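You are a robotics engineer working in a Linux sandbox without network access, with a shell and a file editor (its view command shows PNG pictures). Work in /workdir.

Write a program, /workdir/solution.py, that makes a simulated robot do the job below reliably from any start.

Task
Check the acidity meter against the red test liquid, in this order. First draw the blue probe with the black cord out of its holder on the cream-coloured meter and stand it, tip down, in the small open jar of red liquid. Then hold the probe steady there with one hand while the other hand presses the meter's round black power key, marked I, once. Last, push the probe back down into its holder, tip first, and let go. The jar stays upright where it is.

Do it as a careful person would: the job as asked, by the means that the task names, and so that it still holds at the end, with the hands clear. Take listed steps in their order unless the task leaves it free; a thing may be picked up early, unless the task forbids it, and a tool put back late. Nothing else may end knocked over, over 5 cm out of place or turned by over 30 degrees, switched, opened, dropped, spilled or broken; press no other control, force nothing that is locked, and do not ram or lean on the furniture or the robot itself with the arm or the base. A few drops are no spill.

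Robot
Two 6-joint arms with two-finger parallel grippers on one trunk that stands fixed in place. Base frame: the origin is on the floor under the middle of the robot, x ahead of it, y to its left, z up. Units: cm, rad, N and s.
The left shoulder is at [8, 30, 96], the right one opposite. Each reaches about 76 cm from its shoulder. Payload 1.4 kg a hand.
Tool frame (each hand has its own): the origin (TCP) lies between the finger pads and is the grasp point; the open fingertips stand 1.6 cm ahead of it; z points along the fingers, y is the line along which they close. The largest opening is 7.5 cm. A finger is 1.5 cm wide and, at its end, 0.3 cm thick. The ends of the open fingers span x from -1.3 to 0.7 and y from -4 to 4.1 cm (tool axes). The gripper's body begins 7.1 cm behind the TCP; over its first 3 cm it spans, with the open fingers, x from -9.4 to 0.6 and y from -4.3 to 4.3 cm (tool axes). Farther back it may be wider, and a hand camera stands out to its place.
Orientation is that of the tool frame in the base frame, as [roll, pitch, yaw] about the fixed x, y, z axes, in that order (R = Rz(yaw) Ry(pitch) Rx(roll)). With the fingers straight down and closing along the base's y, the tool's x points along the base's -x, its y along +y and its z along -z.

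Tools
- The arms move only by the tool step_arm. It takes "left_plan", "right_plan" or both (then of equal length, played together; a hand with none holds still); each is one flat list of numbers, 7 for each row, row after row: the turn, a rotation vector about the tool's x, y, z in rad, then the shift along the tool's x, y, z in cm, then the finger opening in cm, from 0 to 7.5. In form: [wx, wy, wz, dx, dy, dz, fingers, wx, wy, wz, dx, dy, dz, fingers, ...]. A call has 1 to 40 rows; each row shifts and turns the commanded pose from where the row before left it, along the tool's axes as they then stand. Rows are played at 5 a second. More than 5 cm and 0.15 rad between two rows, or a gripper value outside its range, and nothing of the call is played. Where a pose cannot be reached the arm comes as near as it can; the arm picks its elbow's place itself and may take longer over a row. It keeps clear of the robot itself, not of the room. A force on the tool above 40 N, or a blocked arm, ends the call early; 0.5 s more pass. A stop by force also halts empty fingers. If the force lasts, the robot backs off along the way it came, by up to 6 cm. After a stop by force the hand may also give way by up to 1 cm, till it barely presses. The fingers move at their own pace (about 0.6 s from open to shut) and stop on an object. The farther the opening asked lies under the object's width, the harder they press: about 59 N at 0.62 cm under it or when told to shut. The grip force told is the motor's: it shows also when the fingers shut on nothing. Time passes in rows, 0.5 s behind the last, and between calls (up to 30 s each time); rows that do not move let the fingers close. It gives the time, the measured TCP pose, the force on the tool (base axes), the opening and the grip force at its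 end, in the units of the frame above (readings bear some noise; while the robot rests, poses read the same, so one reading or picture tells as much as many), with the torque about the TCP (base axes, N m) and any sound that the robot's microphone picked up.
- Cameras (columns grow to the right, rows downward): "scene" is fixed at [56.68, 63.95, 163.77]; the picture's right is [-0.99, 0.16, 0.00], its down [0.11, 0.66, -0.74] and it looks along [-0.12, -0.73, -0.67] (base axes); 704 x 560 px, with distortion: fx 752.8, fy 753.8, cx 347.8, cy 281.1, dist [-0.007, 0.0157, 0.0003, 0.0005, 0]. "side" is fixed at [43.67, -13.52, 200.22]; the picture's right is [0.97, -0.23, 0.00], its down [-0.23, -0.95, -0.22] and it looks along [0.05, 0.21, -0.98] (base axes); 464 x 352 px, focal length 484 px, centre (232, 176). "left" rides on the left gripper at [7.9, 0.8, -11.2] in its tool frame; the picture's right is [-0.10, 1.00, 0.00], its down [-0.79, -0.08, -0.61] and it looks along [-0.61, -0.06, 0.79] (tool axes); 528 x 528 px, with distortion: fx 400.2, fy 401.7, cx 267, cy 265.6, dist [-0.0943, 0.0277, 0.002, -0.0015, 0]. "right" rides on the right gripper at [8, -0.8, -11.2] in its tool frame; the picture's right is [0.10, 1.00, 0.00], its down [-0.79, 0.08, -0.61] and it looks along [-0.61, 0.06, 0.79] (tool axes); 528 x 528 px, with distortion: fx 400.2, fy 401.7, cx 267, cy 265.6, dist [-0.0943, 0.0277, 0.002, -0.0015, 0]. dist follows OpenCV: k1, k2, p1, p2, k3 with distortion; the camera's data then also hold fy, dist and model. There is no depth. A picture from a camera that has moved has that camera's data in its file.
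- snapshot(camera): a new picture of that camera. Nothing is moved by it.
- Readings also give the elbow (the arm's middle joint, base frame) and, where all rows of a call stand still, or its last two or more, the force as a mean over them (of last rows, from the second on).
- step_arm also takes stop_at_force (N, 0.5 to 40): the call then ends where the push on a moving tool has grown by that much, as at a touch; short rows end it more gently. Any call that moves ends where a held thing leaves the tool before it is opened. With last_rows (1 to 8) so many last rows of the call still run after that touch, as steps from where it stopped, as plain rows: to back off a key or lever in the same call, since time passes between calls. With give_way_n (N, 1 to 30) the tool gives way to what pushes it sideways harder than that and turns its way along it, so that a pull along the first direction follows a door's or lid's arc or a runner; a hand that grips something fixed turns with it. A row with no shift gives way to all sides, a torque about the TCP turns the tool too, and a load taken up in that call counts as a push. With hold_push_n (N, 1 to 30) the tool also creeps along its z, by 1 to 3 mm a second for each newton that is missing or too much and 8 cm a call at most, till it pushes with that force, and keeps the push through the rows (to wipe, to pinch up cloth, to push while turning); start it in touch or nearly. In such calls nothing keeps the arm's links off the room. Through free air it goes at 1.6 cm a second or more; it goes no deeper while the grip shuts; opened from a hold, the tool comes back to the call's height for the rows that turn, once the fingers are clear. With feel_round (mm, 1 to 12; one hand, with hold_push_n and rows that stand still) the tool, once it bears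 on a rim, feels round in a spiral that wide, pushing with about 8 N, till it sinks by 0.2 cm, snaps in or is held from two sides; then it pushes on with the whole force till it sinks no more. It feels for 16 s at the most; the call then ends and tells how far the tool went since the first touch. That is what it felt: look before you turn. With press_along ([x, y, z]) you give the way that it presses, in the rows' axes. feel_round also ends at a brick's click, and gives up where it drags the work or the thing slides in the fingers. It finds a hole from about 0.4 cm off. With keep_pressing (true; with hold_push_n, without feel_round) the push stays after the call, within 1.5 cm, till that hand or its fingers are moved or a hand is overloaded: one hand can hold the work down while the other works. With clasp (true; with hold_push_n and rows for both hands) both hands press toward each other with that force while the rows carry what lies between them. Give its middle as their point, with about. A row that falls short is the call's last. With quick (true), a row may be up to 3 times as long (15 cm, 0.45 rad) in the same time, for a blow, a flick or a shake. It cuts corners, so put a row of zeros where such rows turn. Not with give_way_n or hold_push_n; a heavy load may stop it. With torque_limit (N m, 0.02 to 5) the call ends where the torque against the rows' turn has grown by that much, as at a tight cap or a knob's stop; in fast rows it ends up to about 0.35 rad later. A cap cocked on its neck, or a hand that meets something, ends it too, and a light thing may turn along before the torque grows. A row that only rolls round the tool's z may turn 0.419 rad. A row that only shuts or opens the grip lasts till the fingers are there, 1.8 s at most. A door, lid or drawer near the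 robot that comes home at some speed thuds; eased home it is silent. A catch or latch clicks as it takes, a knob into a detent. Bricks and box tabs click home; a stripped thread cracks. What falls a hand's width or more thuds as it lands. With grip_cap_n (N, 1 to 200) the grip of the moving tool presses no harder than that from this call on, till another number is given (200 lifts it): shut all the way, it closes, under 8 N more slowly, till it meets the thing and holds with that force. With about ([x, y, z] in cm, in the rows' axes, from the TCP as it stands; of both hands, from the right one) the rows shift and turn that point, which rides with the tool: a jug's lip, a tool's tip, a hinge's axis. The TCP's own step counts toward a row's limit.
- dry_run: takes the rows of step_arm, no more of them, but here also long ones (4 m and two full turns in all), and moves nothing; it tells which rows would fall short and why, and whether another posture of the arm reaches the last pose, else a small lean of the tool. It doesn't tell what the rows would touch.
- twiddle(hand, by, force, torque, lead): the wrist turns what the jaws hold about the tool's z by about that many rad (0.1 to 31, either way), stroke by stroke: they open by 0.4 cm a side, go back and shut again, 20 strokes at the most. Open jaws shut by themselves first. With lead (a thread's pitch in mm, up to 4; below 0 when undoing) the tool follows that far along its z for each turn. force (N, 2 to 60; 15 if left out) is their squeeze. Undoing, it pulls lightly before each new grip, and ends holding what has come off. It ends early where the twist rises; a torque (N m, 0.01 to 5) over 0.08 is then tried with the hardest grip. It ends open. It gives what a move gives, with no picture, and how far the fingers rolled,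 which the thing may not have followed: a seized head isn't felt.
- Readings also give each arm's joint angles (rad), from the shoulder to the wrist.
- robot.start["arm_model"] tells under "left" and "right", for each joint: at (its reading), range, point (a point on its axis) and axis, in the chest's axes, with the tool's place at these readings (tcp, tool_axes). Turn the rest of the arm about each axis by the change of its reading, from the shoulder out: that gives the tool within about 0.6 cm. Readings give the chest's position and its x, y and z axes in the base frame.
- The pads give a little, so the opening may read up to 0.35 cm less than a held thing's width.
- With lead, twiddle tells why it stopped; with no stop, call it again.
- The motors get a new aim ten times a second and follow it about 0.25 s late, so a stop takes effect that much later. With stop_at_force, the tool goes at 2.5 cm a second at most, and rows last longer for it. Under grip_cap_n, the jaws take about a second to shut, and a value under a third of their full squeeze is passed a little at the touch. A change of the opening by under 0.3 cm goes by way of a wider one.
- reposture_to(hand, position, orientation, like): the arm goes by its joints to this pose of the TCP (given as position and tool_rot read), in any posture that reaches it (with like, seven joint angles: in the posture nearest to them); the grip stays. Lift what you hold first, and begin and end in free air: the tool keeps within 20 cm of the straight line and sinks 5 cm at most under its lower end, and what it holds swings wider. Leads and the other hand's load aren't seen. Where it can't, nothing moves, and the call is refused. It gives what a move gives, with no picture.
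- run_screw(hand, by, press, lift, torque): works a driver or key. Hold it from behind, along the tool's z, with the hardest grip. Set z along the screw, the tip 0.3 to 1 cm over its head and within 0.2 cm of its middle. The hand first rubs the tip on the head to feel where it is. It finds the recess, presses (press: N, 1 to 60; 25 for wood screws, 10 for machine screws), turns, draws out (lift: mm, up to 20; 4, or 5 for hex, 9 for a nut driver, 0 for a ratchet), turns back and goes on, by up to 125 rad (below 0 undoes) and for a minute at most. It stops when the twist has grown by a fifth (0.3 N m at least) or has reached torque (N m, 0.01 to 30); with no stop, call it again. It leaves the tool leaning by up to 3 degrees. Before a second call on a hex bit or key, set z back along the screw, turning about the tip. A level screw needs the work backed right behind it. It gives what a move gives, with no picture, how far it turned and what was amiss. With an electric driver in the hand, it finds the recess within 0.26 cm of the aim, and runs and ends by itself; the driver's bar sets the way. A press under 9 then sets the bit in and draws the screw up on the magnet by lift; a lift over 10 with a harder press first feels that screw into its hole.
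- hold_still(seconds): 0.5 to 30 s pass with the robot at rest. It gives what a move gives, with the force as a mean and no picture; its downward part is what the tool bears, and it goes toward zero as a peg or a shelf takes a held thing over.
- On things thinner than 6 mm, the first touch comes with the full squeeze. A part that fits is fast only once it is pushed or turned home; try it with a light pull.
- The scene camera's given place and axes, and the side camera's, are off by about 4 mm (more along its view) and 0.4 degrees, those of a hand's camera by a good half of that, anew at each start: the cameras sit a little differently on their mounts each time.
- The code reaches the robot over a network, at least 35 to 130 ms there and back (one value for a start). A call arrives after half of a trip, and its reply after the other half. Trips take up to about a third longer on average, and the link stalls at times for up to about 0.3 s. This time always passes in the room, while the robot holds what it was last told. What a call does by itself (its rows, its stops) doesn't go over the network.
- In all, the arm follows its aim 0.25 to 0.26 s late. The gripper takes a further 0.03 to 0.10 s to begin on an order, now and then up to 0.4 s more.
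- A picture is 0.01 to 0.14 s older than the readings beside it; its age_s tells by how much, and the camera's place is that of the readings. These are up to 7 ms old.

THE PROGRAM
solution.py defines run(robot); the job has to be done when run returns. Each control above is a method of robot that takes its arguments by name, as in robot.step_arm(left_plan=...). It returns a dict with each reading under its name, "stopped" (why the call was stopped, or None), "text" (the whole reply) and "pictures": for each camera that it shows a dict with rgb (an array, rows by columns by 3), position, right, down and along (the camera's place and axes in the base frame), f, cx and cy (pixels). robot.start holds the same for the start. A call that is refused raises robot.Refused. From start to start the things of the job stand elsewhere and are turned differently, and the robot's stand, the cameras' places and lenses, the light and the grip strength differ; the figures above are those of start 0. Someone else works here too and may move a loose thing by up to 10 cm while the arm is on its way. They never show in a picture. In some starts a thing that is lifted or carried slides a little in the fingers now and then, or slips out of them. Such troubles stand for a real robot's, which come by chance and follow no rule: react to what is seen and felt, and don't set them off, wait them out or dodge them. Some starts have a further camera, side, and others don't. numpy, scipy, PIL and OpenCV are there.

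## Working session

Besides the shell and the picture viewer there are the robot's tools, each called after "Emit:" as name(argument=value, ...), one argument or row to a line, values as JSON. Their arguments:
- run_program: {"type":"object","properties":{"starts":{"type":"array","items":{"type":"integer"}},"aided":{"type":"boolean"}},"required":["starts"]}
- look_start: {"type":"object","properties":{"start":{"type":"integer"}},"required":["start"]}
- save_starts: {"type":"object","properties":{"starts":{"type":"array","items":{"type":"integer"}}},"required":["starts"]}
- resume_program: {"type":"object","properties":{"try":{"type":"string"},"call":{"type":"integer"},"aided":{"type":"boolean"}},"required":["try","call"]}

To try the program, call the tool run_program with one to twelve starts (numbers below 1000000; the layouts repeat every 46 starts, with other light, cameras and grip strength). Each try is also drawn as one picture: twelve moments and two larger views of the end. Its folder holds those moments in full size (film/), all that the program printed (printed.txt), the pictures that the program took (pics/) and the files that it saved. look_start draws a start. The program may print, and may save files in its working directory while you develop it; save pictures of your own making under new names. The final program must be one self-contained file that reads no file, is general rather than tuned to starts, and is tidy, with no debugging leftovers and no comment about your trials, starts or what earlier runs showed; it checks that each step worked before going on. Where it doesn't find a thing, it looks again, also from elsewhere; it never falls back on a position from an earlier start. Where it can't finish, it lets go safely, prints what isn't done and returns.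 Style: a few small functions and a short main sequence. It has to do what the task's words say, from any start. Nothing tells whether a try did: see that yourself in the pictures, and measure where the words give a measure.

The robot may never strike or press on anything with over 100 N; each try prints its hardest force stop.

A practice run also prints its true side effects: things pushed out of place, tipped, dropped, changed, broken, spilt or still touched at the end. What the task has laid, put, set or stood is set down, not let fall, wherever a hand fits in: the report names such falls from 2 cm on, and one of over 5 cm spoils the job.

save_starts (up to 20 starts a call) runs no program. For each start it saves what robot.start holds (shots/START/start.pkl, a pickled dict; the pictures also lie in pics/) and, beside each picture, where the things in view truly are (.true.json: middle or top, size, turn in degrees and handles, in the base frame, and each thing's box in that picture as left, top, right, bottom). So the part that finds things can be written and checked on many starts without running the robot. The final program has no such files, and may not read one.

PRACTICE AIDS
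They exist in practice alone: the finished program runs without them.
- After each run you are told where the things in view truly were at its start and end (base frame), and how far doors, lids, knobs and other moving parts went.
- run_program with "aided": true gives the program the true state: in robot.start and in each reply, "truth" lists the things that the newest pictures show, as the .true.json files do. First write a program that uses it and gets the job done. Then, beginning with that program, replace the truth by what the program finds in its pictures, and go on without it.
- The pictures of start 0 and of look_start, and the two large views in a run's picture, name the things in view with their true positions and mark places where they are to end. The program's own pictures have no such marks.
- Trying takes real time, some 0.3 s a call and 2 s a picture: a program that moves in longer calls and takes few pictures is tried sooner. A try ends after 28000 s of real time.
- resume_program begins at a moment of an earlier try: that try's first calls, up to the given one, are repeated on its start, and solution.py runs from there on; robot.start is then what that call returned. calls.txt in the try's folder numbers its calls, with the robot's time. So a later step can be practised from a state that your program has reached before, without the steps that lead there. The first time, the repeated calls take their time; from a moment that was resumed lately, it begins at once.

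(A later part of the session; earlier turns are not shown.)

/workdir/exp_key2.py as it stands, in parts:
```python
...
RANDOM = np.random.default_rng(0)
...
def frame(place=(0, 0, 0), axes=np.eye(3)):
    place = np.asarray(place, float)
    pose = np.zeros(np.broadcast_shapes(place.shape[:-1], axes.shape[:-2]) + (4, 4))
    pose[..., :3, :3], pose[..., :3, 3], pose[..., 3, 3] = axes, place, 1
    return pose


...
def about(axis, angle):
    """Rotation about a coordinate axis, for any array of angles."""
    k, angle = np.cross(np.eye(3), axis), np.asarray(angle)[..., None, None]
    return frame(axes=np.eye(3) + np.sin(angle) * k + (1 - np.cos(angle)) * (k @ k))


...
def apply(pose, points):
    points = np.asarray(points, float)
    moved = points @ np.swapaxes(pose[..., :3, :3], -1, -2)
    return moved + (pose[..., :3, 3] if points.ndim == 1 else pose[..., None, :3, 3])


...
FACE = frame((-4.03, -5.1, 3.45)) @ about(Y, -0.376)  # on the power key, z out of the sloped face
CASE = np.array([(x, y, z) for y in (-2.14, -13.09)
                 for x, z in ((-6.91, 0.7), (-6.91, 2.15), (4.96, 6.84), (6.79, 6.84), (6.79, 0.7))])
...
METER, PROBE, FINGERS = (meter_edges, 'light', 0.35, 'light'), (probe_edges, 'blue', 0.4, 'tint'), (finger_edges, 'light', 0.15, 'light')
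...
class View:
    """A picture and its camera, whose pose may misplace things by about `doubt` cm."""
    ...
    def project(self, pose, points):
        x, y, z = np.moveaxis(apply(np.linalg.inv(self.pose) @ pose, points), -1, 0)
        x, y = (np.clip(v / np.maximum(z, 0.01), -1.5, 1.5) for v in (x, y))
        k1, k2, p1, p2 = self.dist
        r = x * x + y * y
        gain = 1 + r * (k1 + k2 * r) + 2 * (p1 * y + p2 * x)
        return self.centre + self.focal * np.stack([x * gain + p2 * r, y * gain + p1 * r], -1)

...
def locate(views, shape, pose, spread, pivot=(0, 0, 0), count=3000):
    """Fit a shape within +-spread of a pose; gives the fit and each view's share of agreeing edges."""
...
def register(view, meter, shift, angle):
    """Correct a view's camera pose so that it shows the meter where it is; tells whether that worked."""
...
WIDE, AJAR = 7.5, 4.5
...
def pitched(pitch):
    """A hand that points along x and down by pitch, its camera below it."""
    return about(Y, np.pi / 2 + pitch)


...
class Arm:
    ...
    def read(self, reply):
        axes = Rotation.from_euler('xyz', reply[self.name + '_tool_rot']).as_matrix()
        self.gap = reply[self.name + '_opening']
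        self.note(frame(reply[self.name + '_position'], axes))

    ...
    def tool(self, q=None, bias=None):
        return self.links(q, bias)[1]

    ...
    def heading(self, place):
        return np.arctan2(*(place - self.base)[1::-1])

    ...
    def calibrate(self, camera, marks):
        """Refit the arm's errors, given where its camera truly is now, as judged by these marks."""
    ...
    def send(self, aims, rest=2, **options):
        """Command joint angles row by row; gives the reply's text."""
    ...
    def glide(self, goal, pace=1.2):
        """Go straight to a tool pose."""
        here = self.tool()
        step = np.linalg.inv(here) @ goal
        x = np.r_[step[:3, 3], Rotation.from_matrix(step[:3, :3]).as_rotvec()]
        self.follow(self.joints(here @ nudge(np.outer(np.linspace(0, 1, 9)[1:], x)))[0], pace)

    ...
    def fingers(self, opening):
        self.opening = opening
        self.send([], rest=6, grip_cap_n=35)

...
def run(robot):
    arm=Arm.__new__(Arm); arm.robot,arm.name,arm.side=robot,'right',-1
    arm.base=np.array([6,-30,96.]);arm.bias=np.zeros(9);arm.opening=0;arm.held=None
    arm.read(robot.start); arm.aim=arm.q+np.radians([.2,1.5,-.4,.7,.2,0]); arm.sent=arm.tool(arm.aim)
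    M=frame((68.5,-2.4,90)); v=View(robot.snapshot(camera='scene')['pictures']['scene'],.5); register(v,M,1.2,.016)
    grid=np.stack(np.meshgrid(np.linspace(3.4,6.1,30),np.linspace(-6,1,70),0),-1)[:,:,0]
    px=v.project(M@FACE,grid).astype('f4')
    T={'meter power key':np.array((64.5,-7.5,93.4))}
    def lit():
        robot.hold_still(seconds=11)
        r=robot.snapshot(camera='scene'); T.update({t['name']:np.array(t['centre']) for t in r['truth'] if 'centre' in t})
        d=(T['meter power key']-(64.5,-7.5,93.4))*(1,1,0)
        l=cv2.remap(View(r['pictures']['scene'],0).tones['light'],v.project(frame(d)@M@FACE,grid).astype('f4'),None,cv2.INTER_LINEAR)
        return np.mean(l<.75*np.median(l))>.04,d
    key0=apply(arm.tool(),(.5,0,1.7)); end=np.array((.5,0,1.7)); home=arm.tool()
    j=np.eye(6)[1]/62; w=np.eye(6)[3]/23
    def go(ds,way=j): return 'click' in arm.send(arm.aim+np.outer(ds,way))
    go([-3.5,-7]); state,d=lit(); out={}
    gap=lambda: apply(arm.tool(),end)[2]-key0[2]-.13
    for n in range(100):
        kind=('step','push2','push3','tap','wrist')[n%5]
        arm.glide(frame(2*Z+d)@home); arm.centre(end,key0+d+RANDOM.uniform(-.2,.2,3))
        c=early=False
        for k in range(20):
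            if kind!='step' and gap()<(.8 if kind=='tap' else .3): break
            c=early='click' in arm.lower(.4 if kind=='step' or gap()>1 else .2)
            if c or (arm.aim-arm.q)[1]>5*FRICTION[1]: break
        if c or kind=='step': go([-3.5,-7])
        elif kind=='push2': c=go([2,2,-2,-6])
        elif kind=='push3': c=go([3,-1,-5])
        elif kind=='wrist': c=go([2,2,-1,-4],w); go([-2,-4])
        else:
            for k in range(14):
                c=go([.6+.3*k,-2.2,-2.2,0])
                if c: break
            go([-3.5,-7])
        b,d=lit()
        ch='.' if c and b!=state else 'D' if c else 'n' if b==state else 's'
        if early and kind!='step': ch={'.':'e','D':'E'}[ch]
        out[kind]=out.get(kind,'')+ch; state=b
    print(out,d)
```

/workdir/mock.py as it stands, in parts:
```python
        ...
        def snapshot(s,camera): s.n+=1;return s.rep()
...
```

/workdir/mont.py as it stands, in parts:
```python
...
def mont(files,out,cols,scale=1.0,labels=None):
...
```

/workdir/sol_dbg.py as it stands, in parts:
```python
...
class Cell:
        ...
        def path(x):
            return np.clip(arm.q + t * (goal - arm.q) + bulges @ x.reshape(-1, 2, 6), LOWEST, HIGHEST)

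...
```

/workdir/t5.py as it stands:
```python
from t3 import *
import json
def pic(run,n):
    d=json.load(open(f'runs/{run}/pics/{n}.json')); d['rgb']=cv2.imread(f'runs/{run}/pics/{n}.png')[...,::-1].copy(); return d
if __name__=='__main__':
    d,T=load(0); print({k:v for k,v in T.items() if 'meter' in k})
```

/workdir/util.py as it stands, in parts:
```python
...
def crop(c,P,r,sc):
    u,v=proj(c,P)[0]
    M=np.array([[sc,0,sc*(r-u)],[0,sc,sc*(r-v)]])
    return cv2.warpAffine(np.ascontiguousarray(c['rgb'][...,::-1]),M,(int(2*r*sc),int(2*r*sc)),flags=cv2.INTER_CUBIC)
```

```bash
cd /workdir; export OMP_NUM_THREADS=1; cat > t7.py <<'E'
from t5 import *
import glob,os
run=sys.argv[1]; kinds=sys.argv[2].split(',')
fs=sorted(glob.glob(f'runs/{run}/pics/*scene.png'),key=lambda f:int(os.path.basename(f).split('_')[0]))[1:]
M=frame((68.5,-2.4,90)); v=View(pic(run,os.path.basename(fs[0])[:-4]),.5); register(v,M,1.2,.016)
grid=np.stack(np.meshgrid(np.linspace(3.5,6.0,30),np.linspace(-5.7,.7,70),0),-1)[:,:,0]
S=[];N=[]
for f in fs:
    w=View(pic(run,os.path.basename(f)[:-4]),0); l=cv2.remap(w.tones['light'],v.project(M@FACE,grid).astype('f4'),None,cv2.INTER_LINEAR)
    S.append(np.mean(l<.75*np.median(l))); N.append(int(os.path.basename(f).split('_')[0]))
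print(np.round(S,2)); S=np.array(S)>.04; ok=S[1:]!=S[:-1]; dn=np.diff(N)
for i,k in enumerate(kinds): print(k,''.join('.' if o else 'X' for o in ok[i::len(kinds)]),dn[i::len(kinds)])
E
python t7.py 019_start0 step,push2,push3,tap,wrist
```

```text
[0.12 0.11 0.11 0.11 0.   0.13 0.12 0.13 0.11 0.   0.11 0.11 0.   0.11 0.1  0.1  0.11 0.11 0.11 0.11 0.12 0.11 0.   0.1  0.   0.06 0.1  0.1  0.1  0.09 0.12
 0.   0.1  0.   0.   0.14 0.1  0.   0.   0.   0.16 0.11 0.1  0.1  0.09 0.15 0.09 0.09 0.1 ]
step XXXXXX.XXX [15 14 15 13 14 16 15 18 17 16]
push2 XX.X.X..XX [16 13 15 12 19 13 17 15 16 17]
push3 XX.X.X.XXX [15 15 15 13 13 14 15 15 18  9]
tap ..XX.XXXX [16 15 16 17 16 15 17 16 18]
wrist ..XX.X..X [14 14 14 16 15 15 19 17 15]
```

```bash
cd /workdir; cat > t8.py <<'E'
from t5 import *
import glob,os
run=sys.argv[1]
fs=sorted(glob.glob(f'runs/{run}/pics/*scene.png'),key=lambda f:int(os.path.basename(f).split('_')[0]))[1:]
ims=[crop(pic(run,os.path.basename(f)[:-4]),(68,-9,95),36,2) for f in fs[:int(sys.argv[2])]]
mont(ims[1:],'m.png',10,1,[str(i) for i in range(len(ims))])
E
python t8.py 019_start0 49
```

```text
(no output)
```

View /workdir/m.png

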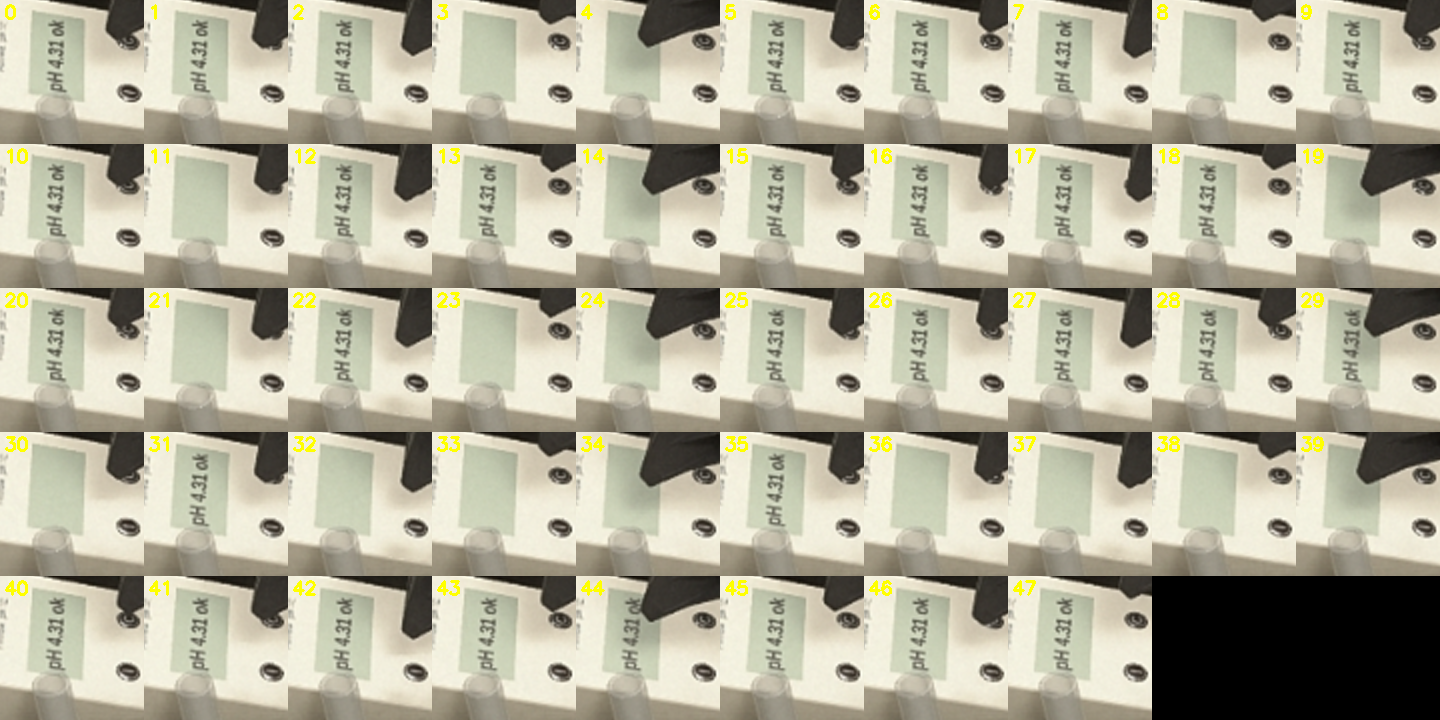

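```bash
cd /workdir; export OMP_NUM_THREADS=1
cat > t9.py <<'E'
from t5 import *
import glob,os
run=sys.argv[1]
fs=sorted(glob.glob(f'runs/{run}/pics/*scene.png'),key=lambda f:int(os.path.basename(f).split('_')[0]))
calls=[l.split() for l in open(f'runs/{run}/calls.txt')]; calls=[c for c in calls if c and c[0].isdigit()]
ts=[(int(c[0]),float(c[1])) for c in calls if c[-1]=='snapshot'][-len(fs):]
M=frame((68.5,-2.4,90)); v=View(pic(run,os.path.basename(fs[0])[:-4]),.5); register(v,M,1.2,.016)
grid=np.stack(np.meshgrid(np.linspace(4,5.7,20),np.linspace(-3,.5,40),0),-1)[:,:,0]
o='';last=0
for f,(n,t) in zip(fs,ts):
    w=View(pic(run,os.path.basename(f)[:-4]),0); l=cv2.remap(w.tones['light'],v.project(M@FACE,grid).astype('f4'),None,cv2.INTER_LINEAR)
    if n!=last+1: o+=f' {t:.1f}'
    o+='#' if np.mean(l<.75*np.median(l))>.04 else '_'; last=n
print(o)
E
python t9.py 015_start0; python t9.py 016_start0; ls -l --time-style=full-iso runs/019_start0/pics | sed -n '2p;$p'; ls -ld --time-style=full-iso runs/01[1-9]*/calls.txt | cut -c30-
```

```text
 146.1# 147.6# 166.9_____ 175.2# 182.7_____ 202.4# 206.6# 214.1_____ 230.8# 237.8# 246.9_____ 261.8# 269.0# 276.6# 289.2_____ 300.0_____ 307.7# 324.6_____ 334.0_____ 344.4# 359.8_____ 370.9_____ 381.2_____ 399.4# 410.4_____ 422.2_____ 438.8_____ 449.7_____ 460.1# 477.2_____ 485.7# 494.9_____ 511.6# 520.1# 529.4_____ 550.5# 557.7_____ 566.9_____ 585.4# 592.3_____ 602.5_____ 624.1# 632.7# 642.0_____ 659.0# 667.5# 675.7_____ 694.0# 702.7# 713.4# 732.7_____ 743.0_____ 756.3_____ 776.5# 785.0_____ 795.6_____ 815.8# 822.9# 831.3# 852.0# 860.7_____ 872.1# 889.6# 898.8# 908.5# 927.5_____ 937.6_____ 948.5# 973.6# 982.3# 991.8_____ 1012.4# 1024.0_____ 1038.1_____
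 146.1# 158.0# 159.5# 160.9# 162.3# 163.8_____ 166.5_____ 169.2_____ 172.0_____ 174.8_____ 177.5_____ 180.3_____ 183.1_____ 185.9# 187.3# 188.9# 190.3# 191.7# 193.2# 194.6# 196.0# 197.5# 198.9# 200.3# 201.8# 215.6# 217.0# 218.4# 219.9_____ 222.7_____ 225.5_____ 228.2_____ 231.0_____ 233.7_____ 236.5_____ 239.2_____ 241.9_____ 244.7_____ 247.4_____ 250.2_____ 252.9_____ 255.7_____ 258.4_____ 261.3_____ 274.9_____ 277.6_____ 280.4_____ 283.2_____ 286.0# 287.5# 288.9# 290.4# 291.8# 293.2# 294.7# 296.1# 297.6# 299.0# 300.4# 301.9# 303.3# 304.8# 306.2# 307.6# 309.1# 310.5# 321.6# 323.0# 324.4# 325.8_____ 328.6_____ 331.4_____ 334.1# 335.6# 337.0_____ 339.7# 341.2# 342.6# 344.1# 345.5_____ 348.2_____ 351.0_____ 353.8_____ 356.5_____ 359.3_____ 362.0_____ 364.8_____ 367.5_____ 370.3_____ 384.2_____ 386.9_____ 389.7_____ 392.4_____ 395.2# 396.6# 398.1# 399.5# 401.1# 402.5# 404.0# 405.4_____ 408.2_____ 411.1_____ 413.8_____ 416.6_____ 419.4# 420.9# 422.3# 423.7# 425.2# 426.6# 428.2# 429.6# 431.1# 432.5# 447.7# 449.1# 450.6_____ 453.3_____ 456.1_____ 458.8_____ 461.6_____ 464.3_____ 467.1_____ 469.8_____ 472.7_____ 475.4_____ 478.2_____ 481.1_____ 483.8# 485.3# 486.7# 488.1# 489.6# 491.0#
-rw-r--r-- 1 agent agent    273 1970-01-01 00:00:00.000000000 +0000 092_scene.json
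-rw-r--r-- 1 agent agent 548464 1970-01-01 00:00:00.000000000 +0000 829_scene.png
2 1970-01-01 00:00:00.000000000 +0000 runs/011_start0/calls.txt
3 1970-01-01 00:00:00.000000000 +0000 runs/011_start4/calls.txt
9 1970-01-01 00:00:00.000000000 +0000 runs/012_start0/calls.txt
4 1970-01-01 00:00:00.000000000 +0000 runs/013_start0/calls.txt
8 1970-01-01 00:00:00.000000000 +0000 runs/014_start0/calls.txt
2 1970-01-01 00:00:00.000000000 +0000 runs/015_start0/calls.txt
3 1970-01-01 00:00:00.000000000 +0000 runs/016_start0/calls.txt
2 1970-01-01 00:00:00.000000000 +0000 runs/017_start0/calls.txt
6 1970-01-01 00:00:00.000000000 +0000 runs/018_start0/calls.txt
8 1970-01-01 00:00:00.000000000 +0000 runs/019_start0/calls.txt
```

```bash
cd /workdir
grep -E "^ *(5[6-9]|6[0-5]|72) " runs/011_start0/log.txt | grep -E "calib|choose|steer" | cut -c1-200; python - <<'E'
s=open('/workdir/exp_key2.py').read()
s=s[:s.index("    T={'meter")]
s+='''    def lit():
        l=cv2.remap(View(robot.snapshot(camera='scene')['pictures']['scene'],0).tones['light'],px,None,cv2.INTER_LINEAR)
        return np.mean(l<.75*np.median(l))>.04
    S=[lit()]
    def flip():
        S.append(lit()); return S[-1]!=S[-2]
    j=np.eye(6)[1]/62
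    def go(ds,way=j): return 'click' in arm.send(arm.aim+np.outer(ds,way))
    def series(name,f,n): print(name,''.join(('c' if f(k) else '')+('X' if flip() else '.') for k in range(n)),flush=True)
    series('zero',lambda k:go([0,0]),10)
    series('tiny',lambda k:go(np.array([.02,.04])*(-1)**k),16)
    go([-3.5,-7]); flip()
    # calibrate on the meter, then take the rolled pose
    arm.side=-1; arm.sightings=[]; arm.fingers(WIDE)
    p=robot.snapshot(camera='right')['pictures']['right']; arm.read(robot.hold_still(seconds=.5))
    arm.mount=np.linalg.inv(arm.reading)@View(p,0).pose
    w=View(p,0); tool,(sh,)=locate([w],FINGERS,arm.tool(),[.8,.8,.8,0,0,0]); arm.mount=np.linalg.inv(tool)@w.pose
    def cal(wide):
        w=View(robot.snapshot(camera='right')['pictures']['right'],0); w.pose=arm.tool()@arm.mount
        ok=register(w,M,*((2.5,.11) if wide else (.8,.04)))
        if ok: arm.calibrate(w.pose,apply(M,CASE))
        print('cal',ok,flush=True)
    key=apply(M,FACE[:3,3]); h=arm.heading(key)
    def hand(pitch,roll): return about(Z,h)@pitched(pitch)@about(Z,roll)
    arm.glide(frame(key+(-10,-4,10))@hand(.8,0),3); cal(1)
    arm.glide(frame(key+(-9,-4,8))@hand(.6,-1.5),3); cal(0)
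    H=hand(.5,-1.5); side=-np.sign(H[2,1]); way=side*H[:3,1]
    def end(o): return np.array((.3,side*(o/2+.2),1.7))
    on=frame(key)@H@frame(-end(3.5))
    arm.fingers(0); arm.glide(frame(3*Z)@on,2); cal(0); arm.glide(on,1)
    def opening(o,rest=3):
        arm.opening=o; t=arm.send([],rest=rest); return [l[7:] for l in t.split('\\n') if l.startswith('heard')]
    def place():
        arm.glide(frame(1.5*Z)@on); arm.glide(frame(RANDOM.uniform(-.15,.15,3))@on,.6)
        tip=apply(arm.tool(),end(0)); n=(M@FACE)[:3,2]; t=(key-tip)@n/(way@n)
        return 2*t,apply(np.linalg.inv(M@FACE),tip+t*way)[:2].round(1)
    for n in range(36):
        o0,at=place(); flip(); kind=('steps','steps','once')[n%3]
        if kind=='steps':
            o=o0-1.2; c=opening(o,4)
            while not c and o<o0+2.4: o+=.32; c=opening(o)
        else: opening(o0-1,4); o=o0+1.4; c=opening(o)
        a=flip(); c2=opening(0,4); b=flip()
        print(kind,at,round(o-o0,1),c,'ok' if a else 'NOFLIP',c2,'FLIP' if b else '',flush=True)
'''
open('/workdir/solution.py','w').write(s); open('/workdir/exp_key3.py','w').write(s)
E
python -m py_compile solution.py
```

```text
 59   124    calib right [1.] before [ 0.09 -0.48  0.03] [-0.9  1.  -0.9  1.7 -1.5  4.1] [-0.04 -0.7   0.27]
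 60   129        choose r [-0.25 -0.21 -0.03] cost 18.8 gap 1.0 spare 5.1
 64   132      calib right [0.76] before [-0.06  0.25 -0.01] [-1.1  0.4  0.   1.7 -1.7  4.1] [ 0.26 -0.63  0.34]
 72   146         steer r [1] [-5.09 -5.26  4.84] [ 6. 32. -3.] lag [ 0.2  1.5 -0.4  0.7  0.2 -0. ] gap 0.0
```

Emit:
resume_program(
  try="011_start0",
  call=72,
)

```text
start 0: the program ran to its end; ended at 628 s after 403 calls; force stops 0; side effects: probe is still touched; picture: runs/020_start0/film.png
truly, at the start (base frame, cm): meter probe middle [68.5, -2.4, 98.5], turned -90.0 degrees; red buffer jar middle [52.9, 13.9, 93.7], turned -135.0 degrees; meter power key middle [64.5, -7.5, 93.4], slid to -0.0 (shut 0.0, open 0.2); probe holder top [68.5, -2.4, 90.9], turned -90.0 degrees; tube clamp lever middle [37.4, -58.5, 101.0], turned to -0.0 degrees (shut 0.0, open 70.0); yellow screw cap middle [47.0, 40.0, 97.1], turned -90.0 degrees; red screw cap middle [42.0, 19.0, 90.7], turned -90.0 degrees; tube connector middle [34.7, -57.9, 90.7], turned -52.0 degrees; yellow buffer jar middle [47.0, 40.0, 93.7], turned -90.0 degrees; white screw cap middle [45.0, 50.0, 97.1], turned -90.0 degrees; sample jar middle [45.0, 50.0, 93.7], turned -90.0 degrees; peristaltic pump middle [46.4, -62.0, 98.2], turned -73.0 degrees; feed tube middle [32.4, -72.0, 94.7]; green test lead middle [53.6, -46.7, 109.5]; thumb nut middle [59.5, 30.0, 93.3], turned -90.0 degrees; flow cell middle [40.1, -69.7, 114.3], turned -90.0 degrees
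truly, at the end (base frame, cm): meter probe middle [53.2, 13.4, 97.9], turned -94.0 degrees; red buffer jar middle [52.9, 13.9, 93.7], turned -135.0 degrees; meter power key middle [64.6, -7.4, 93.4], slid to -0.0 (shut 0.0, open 0.2); probe holder top [68.6, -2.4, 90.9], turned -90.0 degrees; calibration key middle [64.5, -12.4, 93.4], slid to -0.0 (shut 0.0, open 0.2); acidity meter middle [68.5, -8.0, 94.0], turned -90.0 degrees; thumb nut middle [59.5, 22.0, 93.3], turned -90.0 degrees; red screw cap middle [42.0, 19.0, 90.7], turned -90.0 degrees; supply power switch middle [59.8, -23.8, 93.5], turned to -12.0 degrees (shut -12.0, open 12.0); probe cord middle [68.1, 10.1, 93.7]; stained titanium electrode middle [61.6, 26.0, 92.2], turned -90.0 degrees; thumb nut middle [67.5, 22.0, 93.3], turned -90.0 degrees; cell window frame middle [63.5, 26.0, 92.4], turned -90.0 degrees; thumb nut middle [59.5, 30.0, 93.3], turned -90.0 degrees; spare cell block middle [63.5, 26.0, 91.9], turned -90.0 degrees; current supply cord middle [80.9, -18.6, 91.0]
truly, parts that move: meter power key slides from 0 (shut) to 2 (open) mm: -0 at the start, -0 to 1.3 on the way, -0 at the end; tube clamp lever turns from 0 (shut) to 70 (open) degrees: -0 at the start, -0 to -0 on the way, -0 at the end; calibration key slides from 0 (shut) to 2 (open) mm: -0 at the start, -0 to -0 on the way, -0 at the end; dial turns from 0 (shut) to 355 (open) degrees: 0 at the start, 0 to 0 on the way, 0 at the end; supply power switch turns from -12 (shut) to 12 (open) degrees: -12 at the start, -12 to -12 on the way, -12 at the end
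zero ..........
tiny ................
cal True
cal True
cal False
steps [-0.2 -0.2] -0.2 ['click'] ok [] 
steps [-0.4 -0.2] 0.1 ['click'] NOFLIP [] 
once [-0.  0.] 1.4 ['click'] NOFLIP [] 
steps [-0.1 -0.1] 0.1 ['click'] NOFLIP [] 
steps [-0.2 -0.1] -0.2 ['click'] ok [] 
once [-0.1 -0.2] 1.4 ['click'] NOFLIP [] 
steps [-0.2 -0.2] 0.1 ['click'] NOFLIP [] 
steps [-0.3  0. ] -0.6 ['click'] ok [] 
once [-0.2  0. ] 1.4 ['click'] NOFLIP [] 
steps [-0.2  0.1] -0.6 ['click'] NOFLIP [] 
steps [-0.2 -0.1] -0.2 ['click'] ok [] 
once [-0.3 -0.1] 1.4 ['click'] ok [] 
steps [-0.3  0.2] -0.2 ['click'] NOFLIP [] 
steps [-0.  -0.3] 0.1 ['click'] NOFLIP [] 
once [-0.3 -0.2] 1.4 ['click'] NOFLIP [] FLIP
steps [-0.2 -0.1] -0.2 ['click'] ok [] 
steps [-0.3 -0.1] -0.2 ['click'] NOFLIP [] 
once [-0.6 -0.1] 1.4 ['click'] NOFLIP [] 
steps [-0.5 -0.1] -0.6 ['click'] ok [] 
steps [-0.1 -0.2] 0.1 ['click'] NOFLIP [] 
once [-0.6 -0.2] 1.4 ['click'] NOFLIP [] 
steps [-0.3 -0.1] -0.2 ['click'] NOFLIP [] 
steps [-0.4 -0.2] -0.6 ['click'] NOFLIP [] 
once [-0.3 -0.1] 1.4 ['click'] ok [] 
steps [-0.2 -0.1] 0.1 ['click'] NOFLIP [] 
steps [-0.2  0. ] 0.1 ['click'] NOFLIP [] 
once [-0.1 -0. ] 1.4 ['click'] NOFLIP [] 
steps [-0.2 -0.2] 0.1 ['click'] NOFLIP [] 
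steps [-0.3 -0.3] -0.2 ['click'] ok [] 
once [-0.3 -0.3] 1.4 ['click'] NOFLIP [] 
steps [-0.4 -0.2] -0.6 ['click'] ok [] 
steps [-0.3 -0. ] -0.2 ['click'] NOFLIP [] 
once [-0.3 -0.1] 1.4 ['click'] NOFLIP [] 
steps [-0.1 -0.2] -0.2 ['click'] NOFLIP [] 
steps [-0.5 -0.3] -1.2 ['click'] ok [] 
once [-0.5 -0.1] 1.4 ['click'] NOFLIP []
```

```bash
cd /workdir && ls && wc -l src/*.py && cat make.py lg.sh
```

```text
__pycache__
ba.py
bak
base.py
cal.pkl
cal.py
cal2.py
cal3.py
exp.py
exp_key.py
exp_key2.py
exp_key3.py
kin.py
lg.sh
m.png
m2.png
make.py
meas.py
mock
mock.py
mont.py
o0
o0.txt
o1
o1.txt
pics
runs
shape.py
shots
sol_dbg.py
solution.py
src
start0
t1.py
t2.py
t3.py
t4.py
t5.py
t6.py
t7.py
t8.py
t9.py
tab.py
tips.py
util.py
vis.py
   71 src/a_head.py
  164 src/b_vision.py
  170 src/c_arm.py
  459 src/d_job.py
   69 src/z_debug.py
  933 total
import sys
parts=['a_head','b_vision','c_arm','d_job']+(['z_debug'] if 'dbg' in sys.argv else [])
open('solution.py','w').write(''.join(open(f'src/{p}.py').read() for p in parts).rstrip()+'\n')
#!/bin/bash
# brief log: lg.sh run [pattern-to-drop]
grep -vE "${2:-choose |calib|fingers|watch|  gap |jar \[}" runs/$1/log.txt | sed 's/  */ /g' | cut -c1-170
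```

```bash
cd /workdir && cat src/a_head.py src/b_vision.py
```

```text
"""Check the acidity meter: probe into the red liquid, power key, probe back into its holder.

Lengths are in cm and poses are 4x4 matrices in the base frame. The meter's frame has its origin
on the bench under the holder, x towards the meter's back and z up. The probe's frame has its
origin at the tip and z towards the cord.
"""
import cv2
import numpy as np
from scipy.optimize import least_squares
from scipy.spatial.distance import cdist
from scipy.spatial.transform import Rotation

X, Y, Z = np.eye(3)
BENCH = 90.0
RANDOM = np.random.default_rng(0)


class Trouble(Exception):
    """A step did not work."""


# ---------------------------------------------------------------- geometry

def unit(v):
    return v / np.maximum(np.linalg.norm(v, axis=-1, keepdims=True), 1e-9)


def frame(place=(0, 0, 0), axes=np.eye(3)):
    place = np.asarray(place, float)
    pose = np.zeros(np.broadcast_shapes(place.shape[:-1], axes.shape[:-2]) + (4, 4))
    pose[..., :3, :3], pose[..., :3, 3], pose[..., 3, 3] = axes, place, 1
    return pose


def turn(vector):
    return frame(axes=Rotation.from_rotvec(vector).as_matrix())


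def about(axis, angle):
    """Rotation about a coordinate axis, for any array of angles."""
    k, angle = np.cross(np.eye(3), axis), np.asarray(angle)[..., None, None]
    return frame(axes=np.eye(3) + np.sin(angle) * k + (1 - np.cos(angle)) * (k @ k))


def nudge(x, pivot=(0, 0, 0)):
    """Shift x[:3] and rotation vector x[3:6] about a pivot."""
    return frame(x[..., :3] + pivot) @ turn(x[..., 3:6]) @ frame(np.negative(pivot))


def apply(pose, points):
    points = np.asarray(points, float)
    moved = points @ np.swapaxes(pose[..., :3, :3], -1, -2)
    return moved + (pose[..., :3, 3] if points.ndim == 1 else pose[..., None, :3, 3])


def ring(radius, count=24):
    angle = np.arange(count) * 2 * np.pi / count
    return radius * (np.outer(np.cos(angle), X) + np.outer(np.sin(angle), Y))


def search(cost, spread, count=600, rounds=7):
    """The offset within +-spread of least cost, found by sampling ever closer to the best ones."""
    tries = RANDOM.uniform(-1, 1, (count, len(spread)))
    tries[0] = 0
    for k in range(rounds):
        costs = np.concatenate([cost(part * spread) for part in np.array_split(tries, len(tries) // 500 + 1)])
        best = tries[np.argsort(costs)[:15]]
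        fresh = np.repeat(best, 20, axis=0) + RANDOM.normal(size=(300, len(spread))) * 0.25 * 0.6 ** k
        tries = np.vstack([best, np.clip(fresh, -1, 1)])
    return best[0] * spread


# ---------------------------------------------------------------- shapes of the things

FACE = frame((-4.03, -5.1, 3.45)) @ about(Y, -0.376)  # on the power key, z out of the sloped face
CASE = np.array([(x, y, z) for y in (-2.14, -13.09)
                 for x, z in ((-6.91, 0.7), (-6.91, 2.15), (4.96, 6.84), (6.79, 6.84), (6.79, 0.7))])
DISPLAY = apply(FACE, [(x, y, 0.03) for x in (2.96, 6.53) for y in (1.48, -6.48)])
KEYS = [apply(FACE, ring(0.8, 14) + y * Y) for y in (0, -5)]
LIQUID = np.vstack([ring(1.9) + z * Z for z in (0.3, 3.8)])
DISC = np.vstack([ring(2.6) + z * Z for z in (0.0, 1.4)])
FINGER = np.array([[(-3.2, 3.82, -1.7), (-1.25, 3.71, 0.6), (-0.2, 3.79, 1.7)],
                   [(0.75, 3.88, 1.7), (0.75, 4.31, -0.9), (0.75, 4.64, -2.0)]])  # edges of an open finger
SHAFT, COLLAR, GRIP = 0.565, 11.0, 12.3  # radius, and heights of the black cap's edge and middle
HOLDER_FLOOR, HOLDER_RIM, JAR_FLOOR, JAR_RIM = 0.95, 8.1, 0.4, 7.5


def border(line, eye, inside, sign=1):
    """Points along a line of a body's silhouette, with outward normals (inward if sign is -1)."""
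    edges = []
    for a, b in zip(line, line[1:]):
        normal, count = unit(np.cross(b - a, a - eye)), int(np.linalg.norm(b - a) / 0.7) + 1
        normal *= sign * np.sign(normal @ (a - inside))
        edges += [(a + (b - a) * (k + 0.5) / count, normal) for k in range(count)]
    return edges


def outline(corners, eye, sign=1):
    middle = corners.mean(0)
    along = unit(middle - eye)
    across = unit(np.cross(Z, along))
    flat = (corners - eye) @ np.c_[across, np.cross(along, across)] / ((corners - eye) @ along)[:, None]
    hull = cv2.convexHull(flat.astype('f4') * 1000, returnPoints=False).ravel()
    return border(corners[np.r_[hull, hull[0]]], eye, middle, sign)


def finger_edges(eye):
    return sum((border(line, eye, finger.mean((0, 1)), -1)
                for finger in (FINGER, FINGER * (1, -1, 1)) for line in finger), [])


def meter_edges(eye):
    return outline(CASE, eye) + sum((outline(part, eye, -1) for part in [DISPLAY] + KEYS), [])


def probe_edges(eye):
    side = unit(np.cross(Z, eye))
    front, down = np.cross(side, Z), unit(np.cross(side, eye - SHAFT * Z))
    edges = [(h * Z + s * SHAFT * side, s * side) for h in np.linspace(0.9, 10.6, 20) for s in (-1, 1)]
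    for angle in np.linspace(-0.7, 0.7, 4):
        normal = np.cos(angle) * down + np.sin(angle) * side
        edges.append((SHAFT * (Z + normal), normal))
        edges.append((COLLAR * Z + 0.65 * (np.cos(angle) * front + 0.6 * np.sin(angle) * side), Z))
    return edges


# A shape is its edges as seen from a place, the tone that it stands out by, and its edges' breadth.
METER, PROBE, FINGERS = (meter_edges, 'light', 0.35, 'light'), (probe_edges, 'blue', 0.4, 'tint'), (finger_edges, 'light', 0.15, 'light')
JAR, LID = (lambda eye: outline(LIQUID, eye), 'red', 0.55, 'red'), (lambda eye: outline(DISC, eye), 'red', 0.55, 'red')
SURE = 0.62  # share of the meter's edges that must agree
DOUBT, TWITCHES = np.array([1.4, 1.4, 1.4, 0.15, 0.15, 0.15]), 1e-3 * np.eye(7, 6, -1)


# ---------------------------------------------------------------- seeing

class View:
    """A picture and its camera, whose pose may misplace things by about `doubt` cm."""

    def __init__(self, picture, doubt):
        r, g, b = cv2.split(cv2.GaussianBlur(picture['rgb'].astype('f4'), (0, 0), 0.7))
        self.tones = dict(light=(r + g + b) / 3, blue=np.clip(2 * b - 2.5 * r, 0, None), tint=np.maximum(b - r + 25, r - g - 10),
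                          red=150 * np.log((r + 25) * (np.minimum(b, g) + 25) / (g + 25) ** 2).clip(0, None))
        axes = np.column_stack([picture[k] for k in ('right', 'down', 'along')])
        self.pose = frame(picture['position'], Rotation.from_matrix(axes).as_matrix())
        self.focal = np.array([picture['f'], picture.get('fy', picture['f'])], 'f4')
        self.centre = np.array([picture['cx'], picture['cy']], 'f4')
        self.dist = [float(k) for k in picture.get('dist', [0] * 5)[:4]]
        self.doubt = doubt

    def project(self, pose, points):
        x, y, z = np.moveaxis(apply(np.linalg.inv(self.pose) @ pose, points), -1, 0)
        x, y = (np.clip(v / np.maximum(z, 0.01), -1.5, 1.5) for v in (x, y))
        k1, k2, p1, p2 = self.dist
        r = x * x + y * y
        gain = 1 + r * (k1 + k2 * r) + 2 * (p1 * y + p2 * x)
        return self.centre + self.focal * np.stack([x * gain + p2 * r, y * gain + p1 * r], -1)

    def step(self, tone, inner, outer):
        """How much the tone falls from the inner to the outer pixels; zero outside the picture."""
        a, b = (cv2.remap(self.tones[tone], pixels.astype('f4'), None, cv2.INTER_LINEAR, borderValue=np.nan)
                for pixels in (inner, outer))
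        return np.nan_to_num(a - b)

    def edges(self, shape, pose):
        eye = apply(np.linalg.inv(pose), self.pose[:3, 3])
        points, normals = map(np.array, zip(*shape[0](eye)))
        return points, normals, self.focal[0] / np.linalg.norm(points - eye, axis=1).mean()

    def misses(self, shape, poses, reach):
        """For the edge points that show within `reach` cm of the first pose: by how many pixels each pose
        misses them. Also how many points were sought."""
        points, normals, scale = self.edges(shape, poses[0])
        pixels = self.project(poses, points)
        across = unit(self.project(poses[0], points + 0.1 * normals) - pixels[0])[:, None]
        width = max(2.5, reach * scale)
        offsets = np.arange(-width, width + 0.1, 0.25)
        line = pixels[0, :, None] + offsets[:, None] * across
        fall = self.step(shape[3], line - 0.7 * across, line + 0.7 * across)
        best = (fall * np.exp(-(offsets / width / 2) ** 2)).argmax(1)
        peak = fall[np.arange(len(best)), best]
        weight = np.maximum(fall - 0.6 * peak[:, None], 0) * (abs(offsets - offsets[best, None]) < 1.6)
        misses = ((pixels - pixels[0]) * across[:, 0]).sum(-1) - weight @ offsets / (weight.sum(1) + 1e-9)
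        return misses[:, (peak > 4) & (abs(offsets[best]) < width - 0.3)], len(points)


def contrast(views, shape, pose, pivot=(0, 0, 0)):
    """Scores offsets from a pose by how well the shape's edges part the tones of the pictures."""
    models = [view.edges(shape, pose)[:2] for view in views]

    def score(x):
        poses = pose @ nudge(x, pivot)
        return np.mean([np.tanh(view.step(shape[1], view.project(poses, p - shape[2] * n),
                                          view.project(poses, p + shape[2] * n)) / 15).mean(1)
                        for view, (p, n) in zip(views, models)], axis=0)
    return score


def locate(views, shape, pose, spread, pivot=(0, 0, 0), count=3000):
    """Fit a shape within +-spread of a pose; gives the fit and each view's share of agreeing edges."""
    spread, score = np.array(spread) + 1e-6, contrast(views, shape, pose, pivot)
    # The unknowns are the shape's offset and each view's own error, all in units of their spreads.
    scales = np.concatenate([spread] + [view.doubt * DOUBT * (len(views) > 1) for view in views])
    x = np.r_[search(lambda x: -score(x), spread, count) / spread, np.zeros(6 * len(views))]
    picks = [np.kron(np.r_[1, own], np.eye(6)) * scales for own in np.eye(len(views))]
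    for reach in (0.6, 0.4, 0.3, 0.3):
        found = [view.misses(shape, pose @ nudge(pick @ x + TWITCHES, pivot), reach) for view, pick in zip(views, picks)]
        slopes = np.vstack([(m[1:] - m[0]).T / TWITCHES.max() @ pick for (m, _), pick in zip(found, picks)])
        level = np.concatenate([m[0] for m, _ in found]) - slopes @ x
        for _ in range(3):
            weighted = slopes.T / (1 + ((level + slopes @ x) / 0.8) ** 2)
            x = np.linalg.solve(weighted @ slopes + 2 * np.eye(len(x)), -weighted @ level)
    return pose @ nudge(x[:6] * spread, pivot), np.array([(abs(m[0]) < 1.2).sum() / total for m, total in found])


def register(view, meter, shift, angle):
    """Correct a view's camera pose so that it shows the meter where it is; tells whether that worked."""
    eye = apply(np.linalg.inv(meter), view.pose[:3, 3])
    seen, (share,) = locate([view], METER, meter, [shift] * 3 + [angle] * 3, eye, int(6000 * shift))
    if share > SURE:
        view.pose, view.doubt = meter @ np.linalg.inv(seen) @ view.pose, 0.05
    return share > SURE


def find_jar(views, near, reach):
    """The jar of red liquid within reach of a place, or None. Flat red lids are set aside."""
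    for _ in range(4):
        jar, shares = locate(views, JAR, near, [reach, reach, 0, 0, 0, 0], count=int(12 * reach ** 2))
        lid, _ = locate(views, LID, jar, [3, 3, 0, 0, 0, 0], count=300)
        as_jar, as_lid = (contrast(views, *fit)(np.zeros((1, 6)))[0] for fit in ((JAR, jar), (LID, lid)))
        if as_jar > as_lid:
            return jar if shares.max() > 0.4 else None
        for view in views:
            cv2.fillConvexPoly(view.tones['red'], cv2.convexHull(view.project(lid, 1.2 * DISC).astype('i4')), 0)
    return None
```

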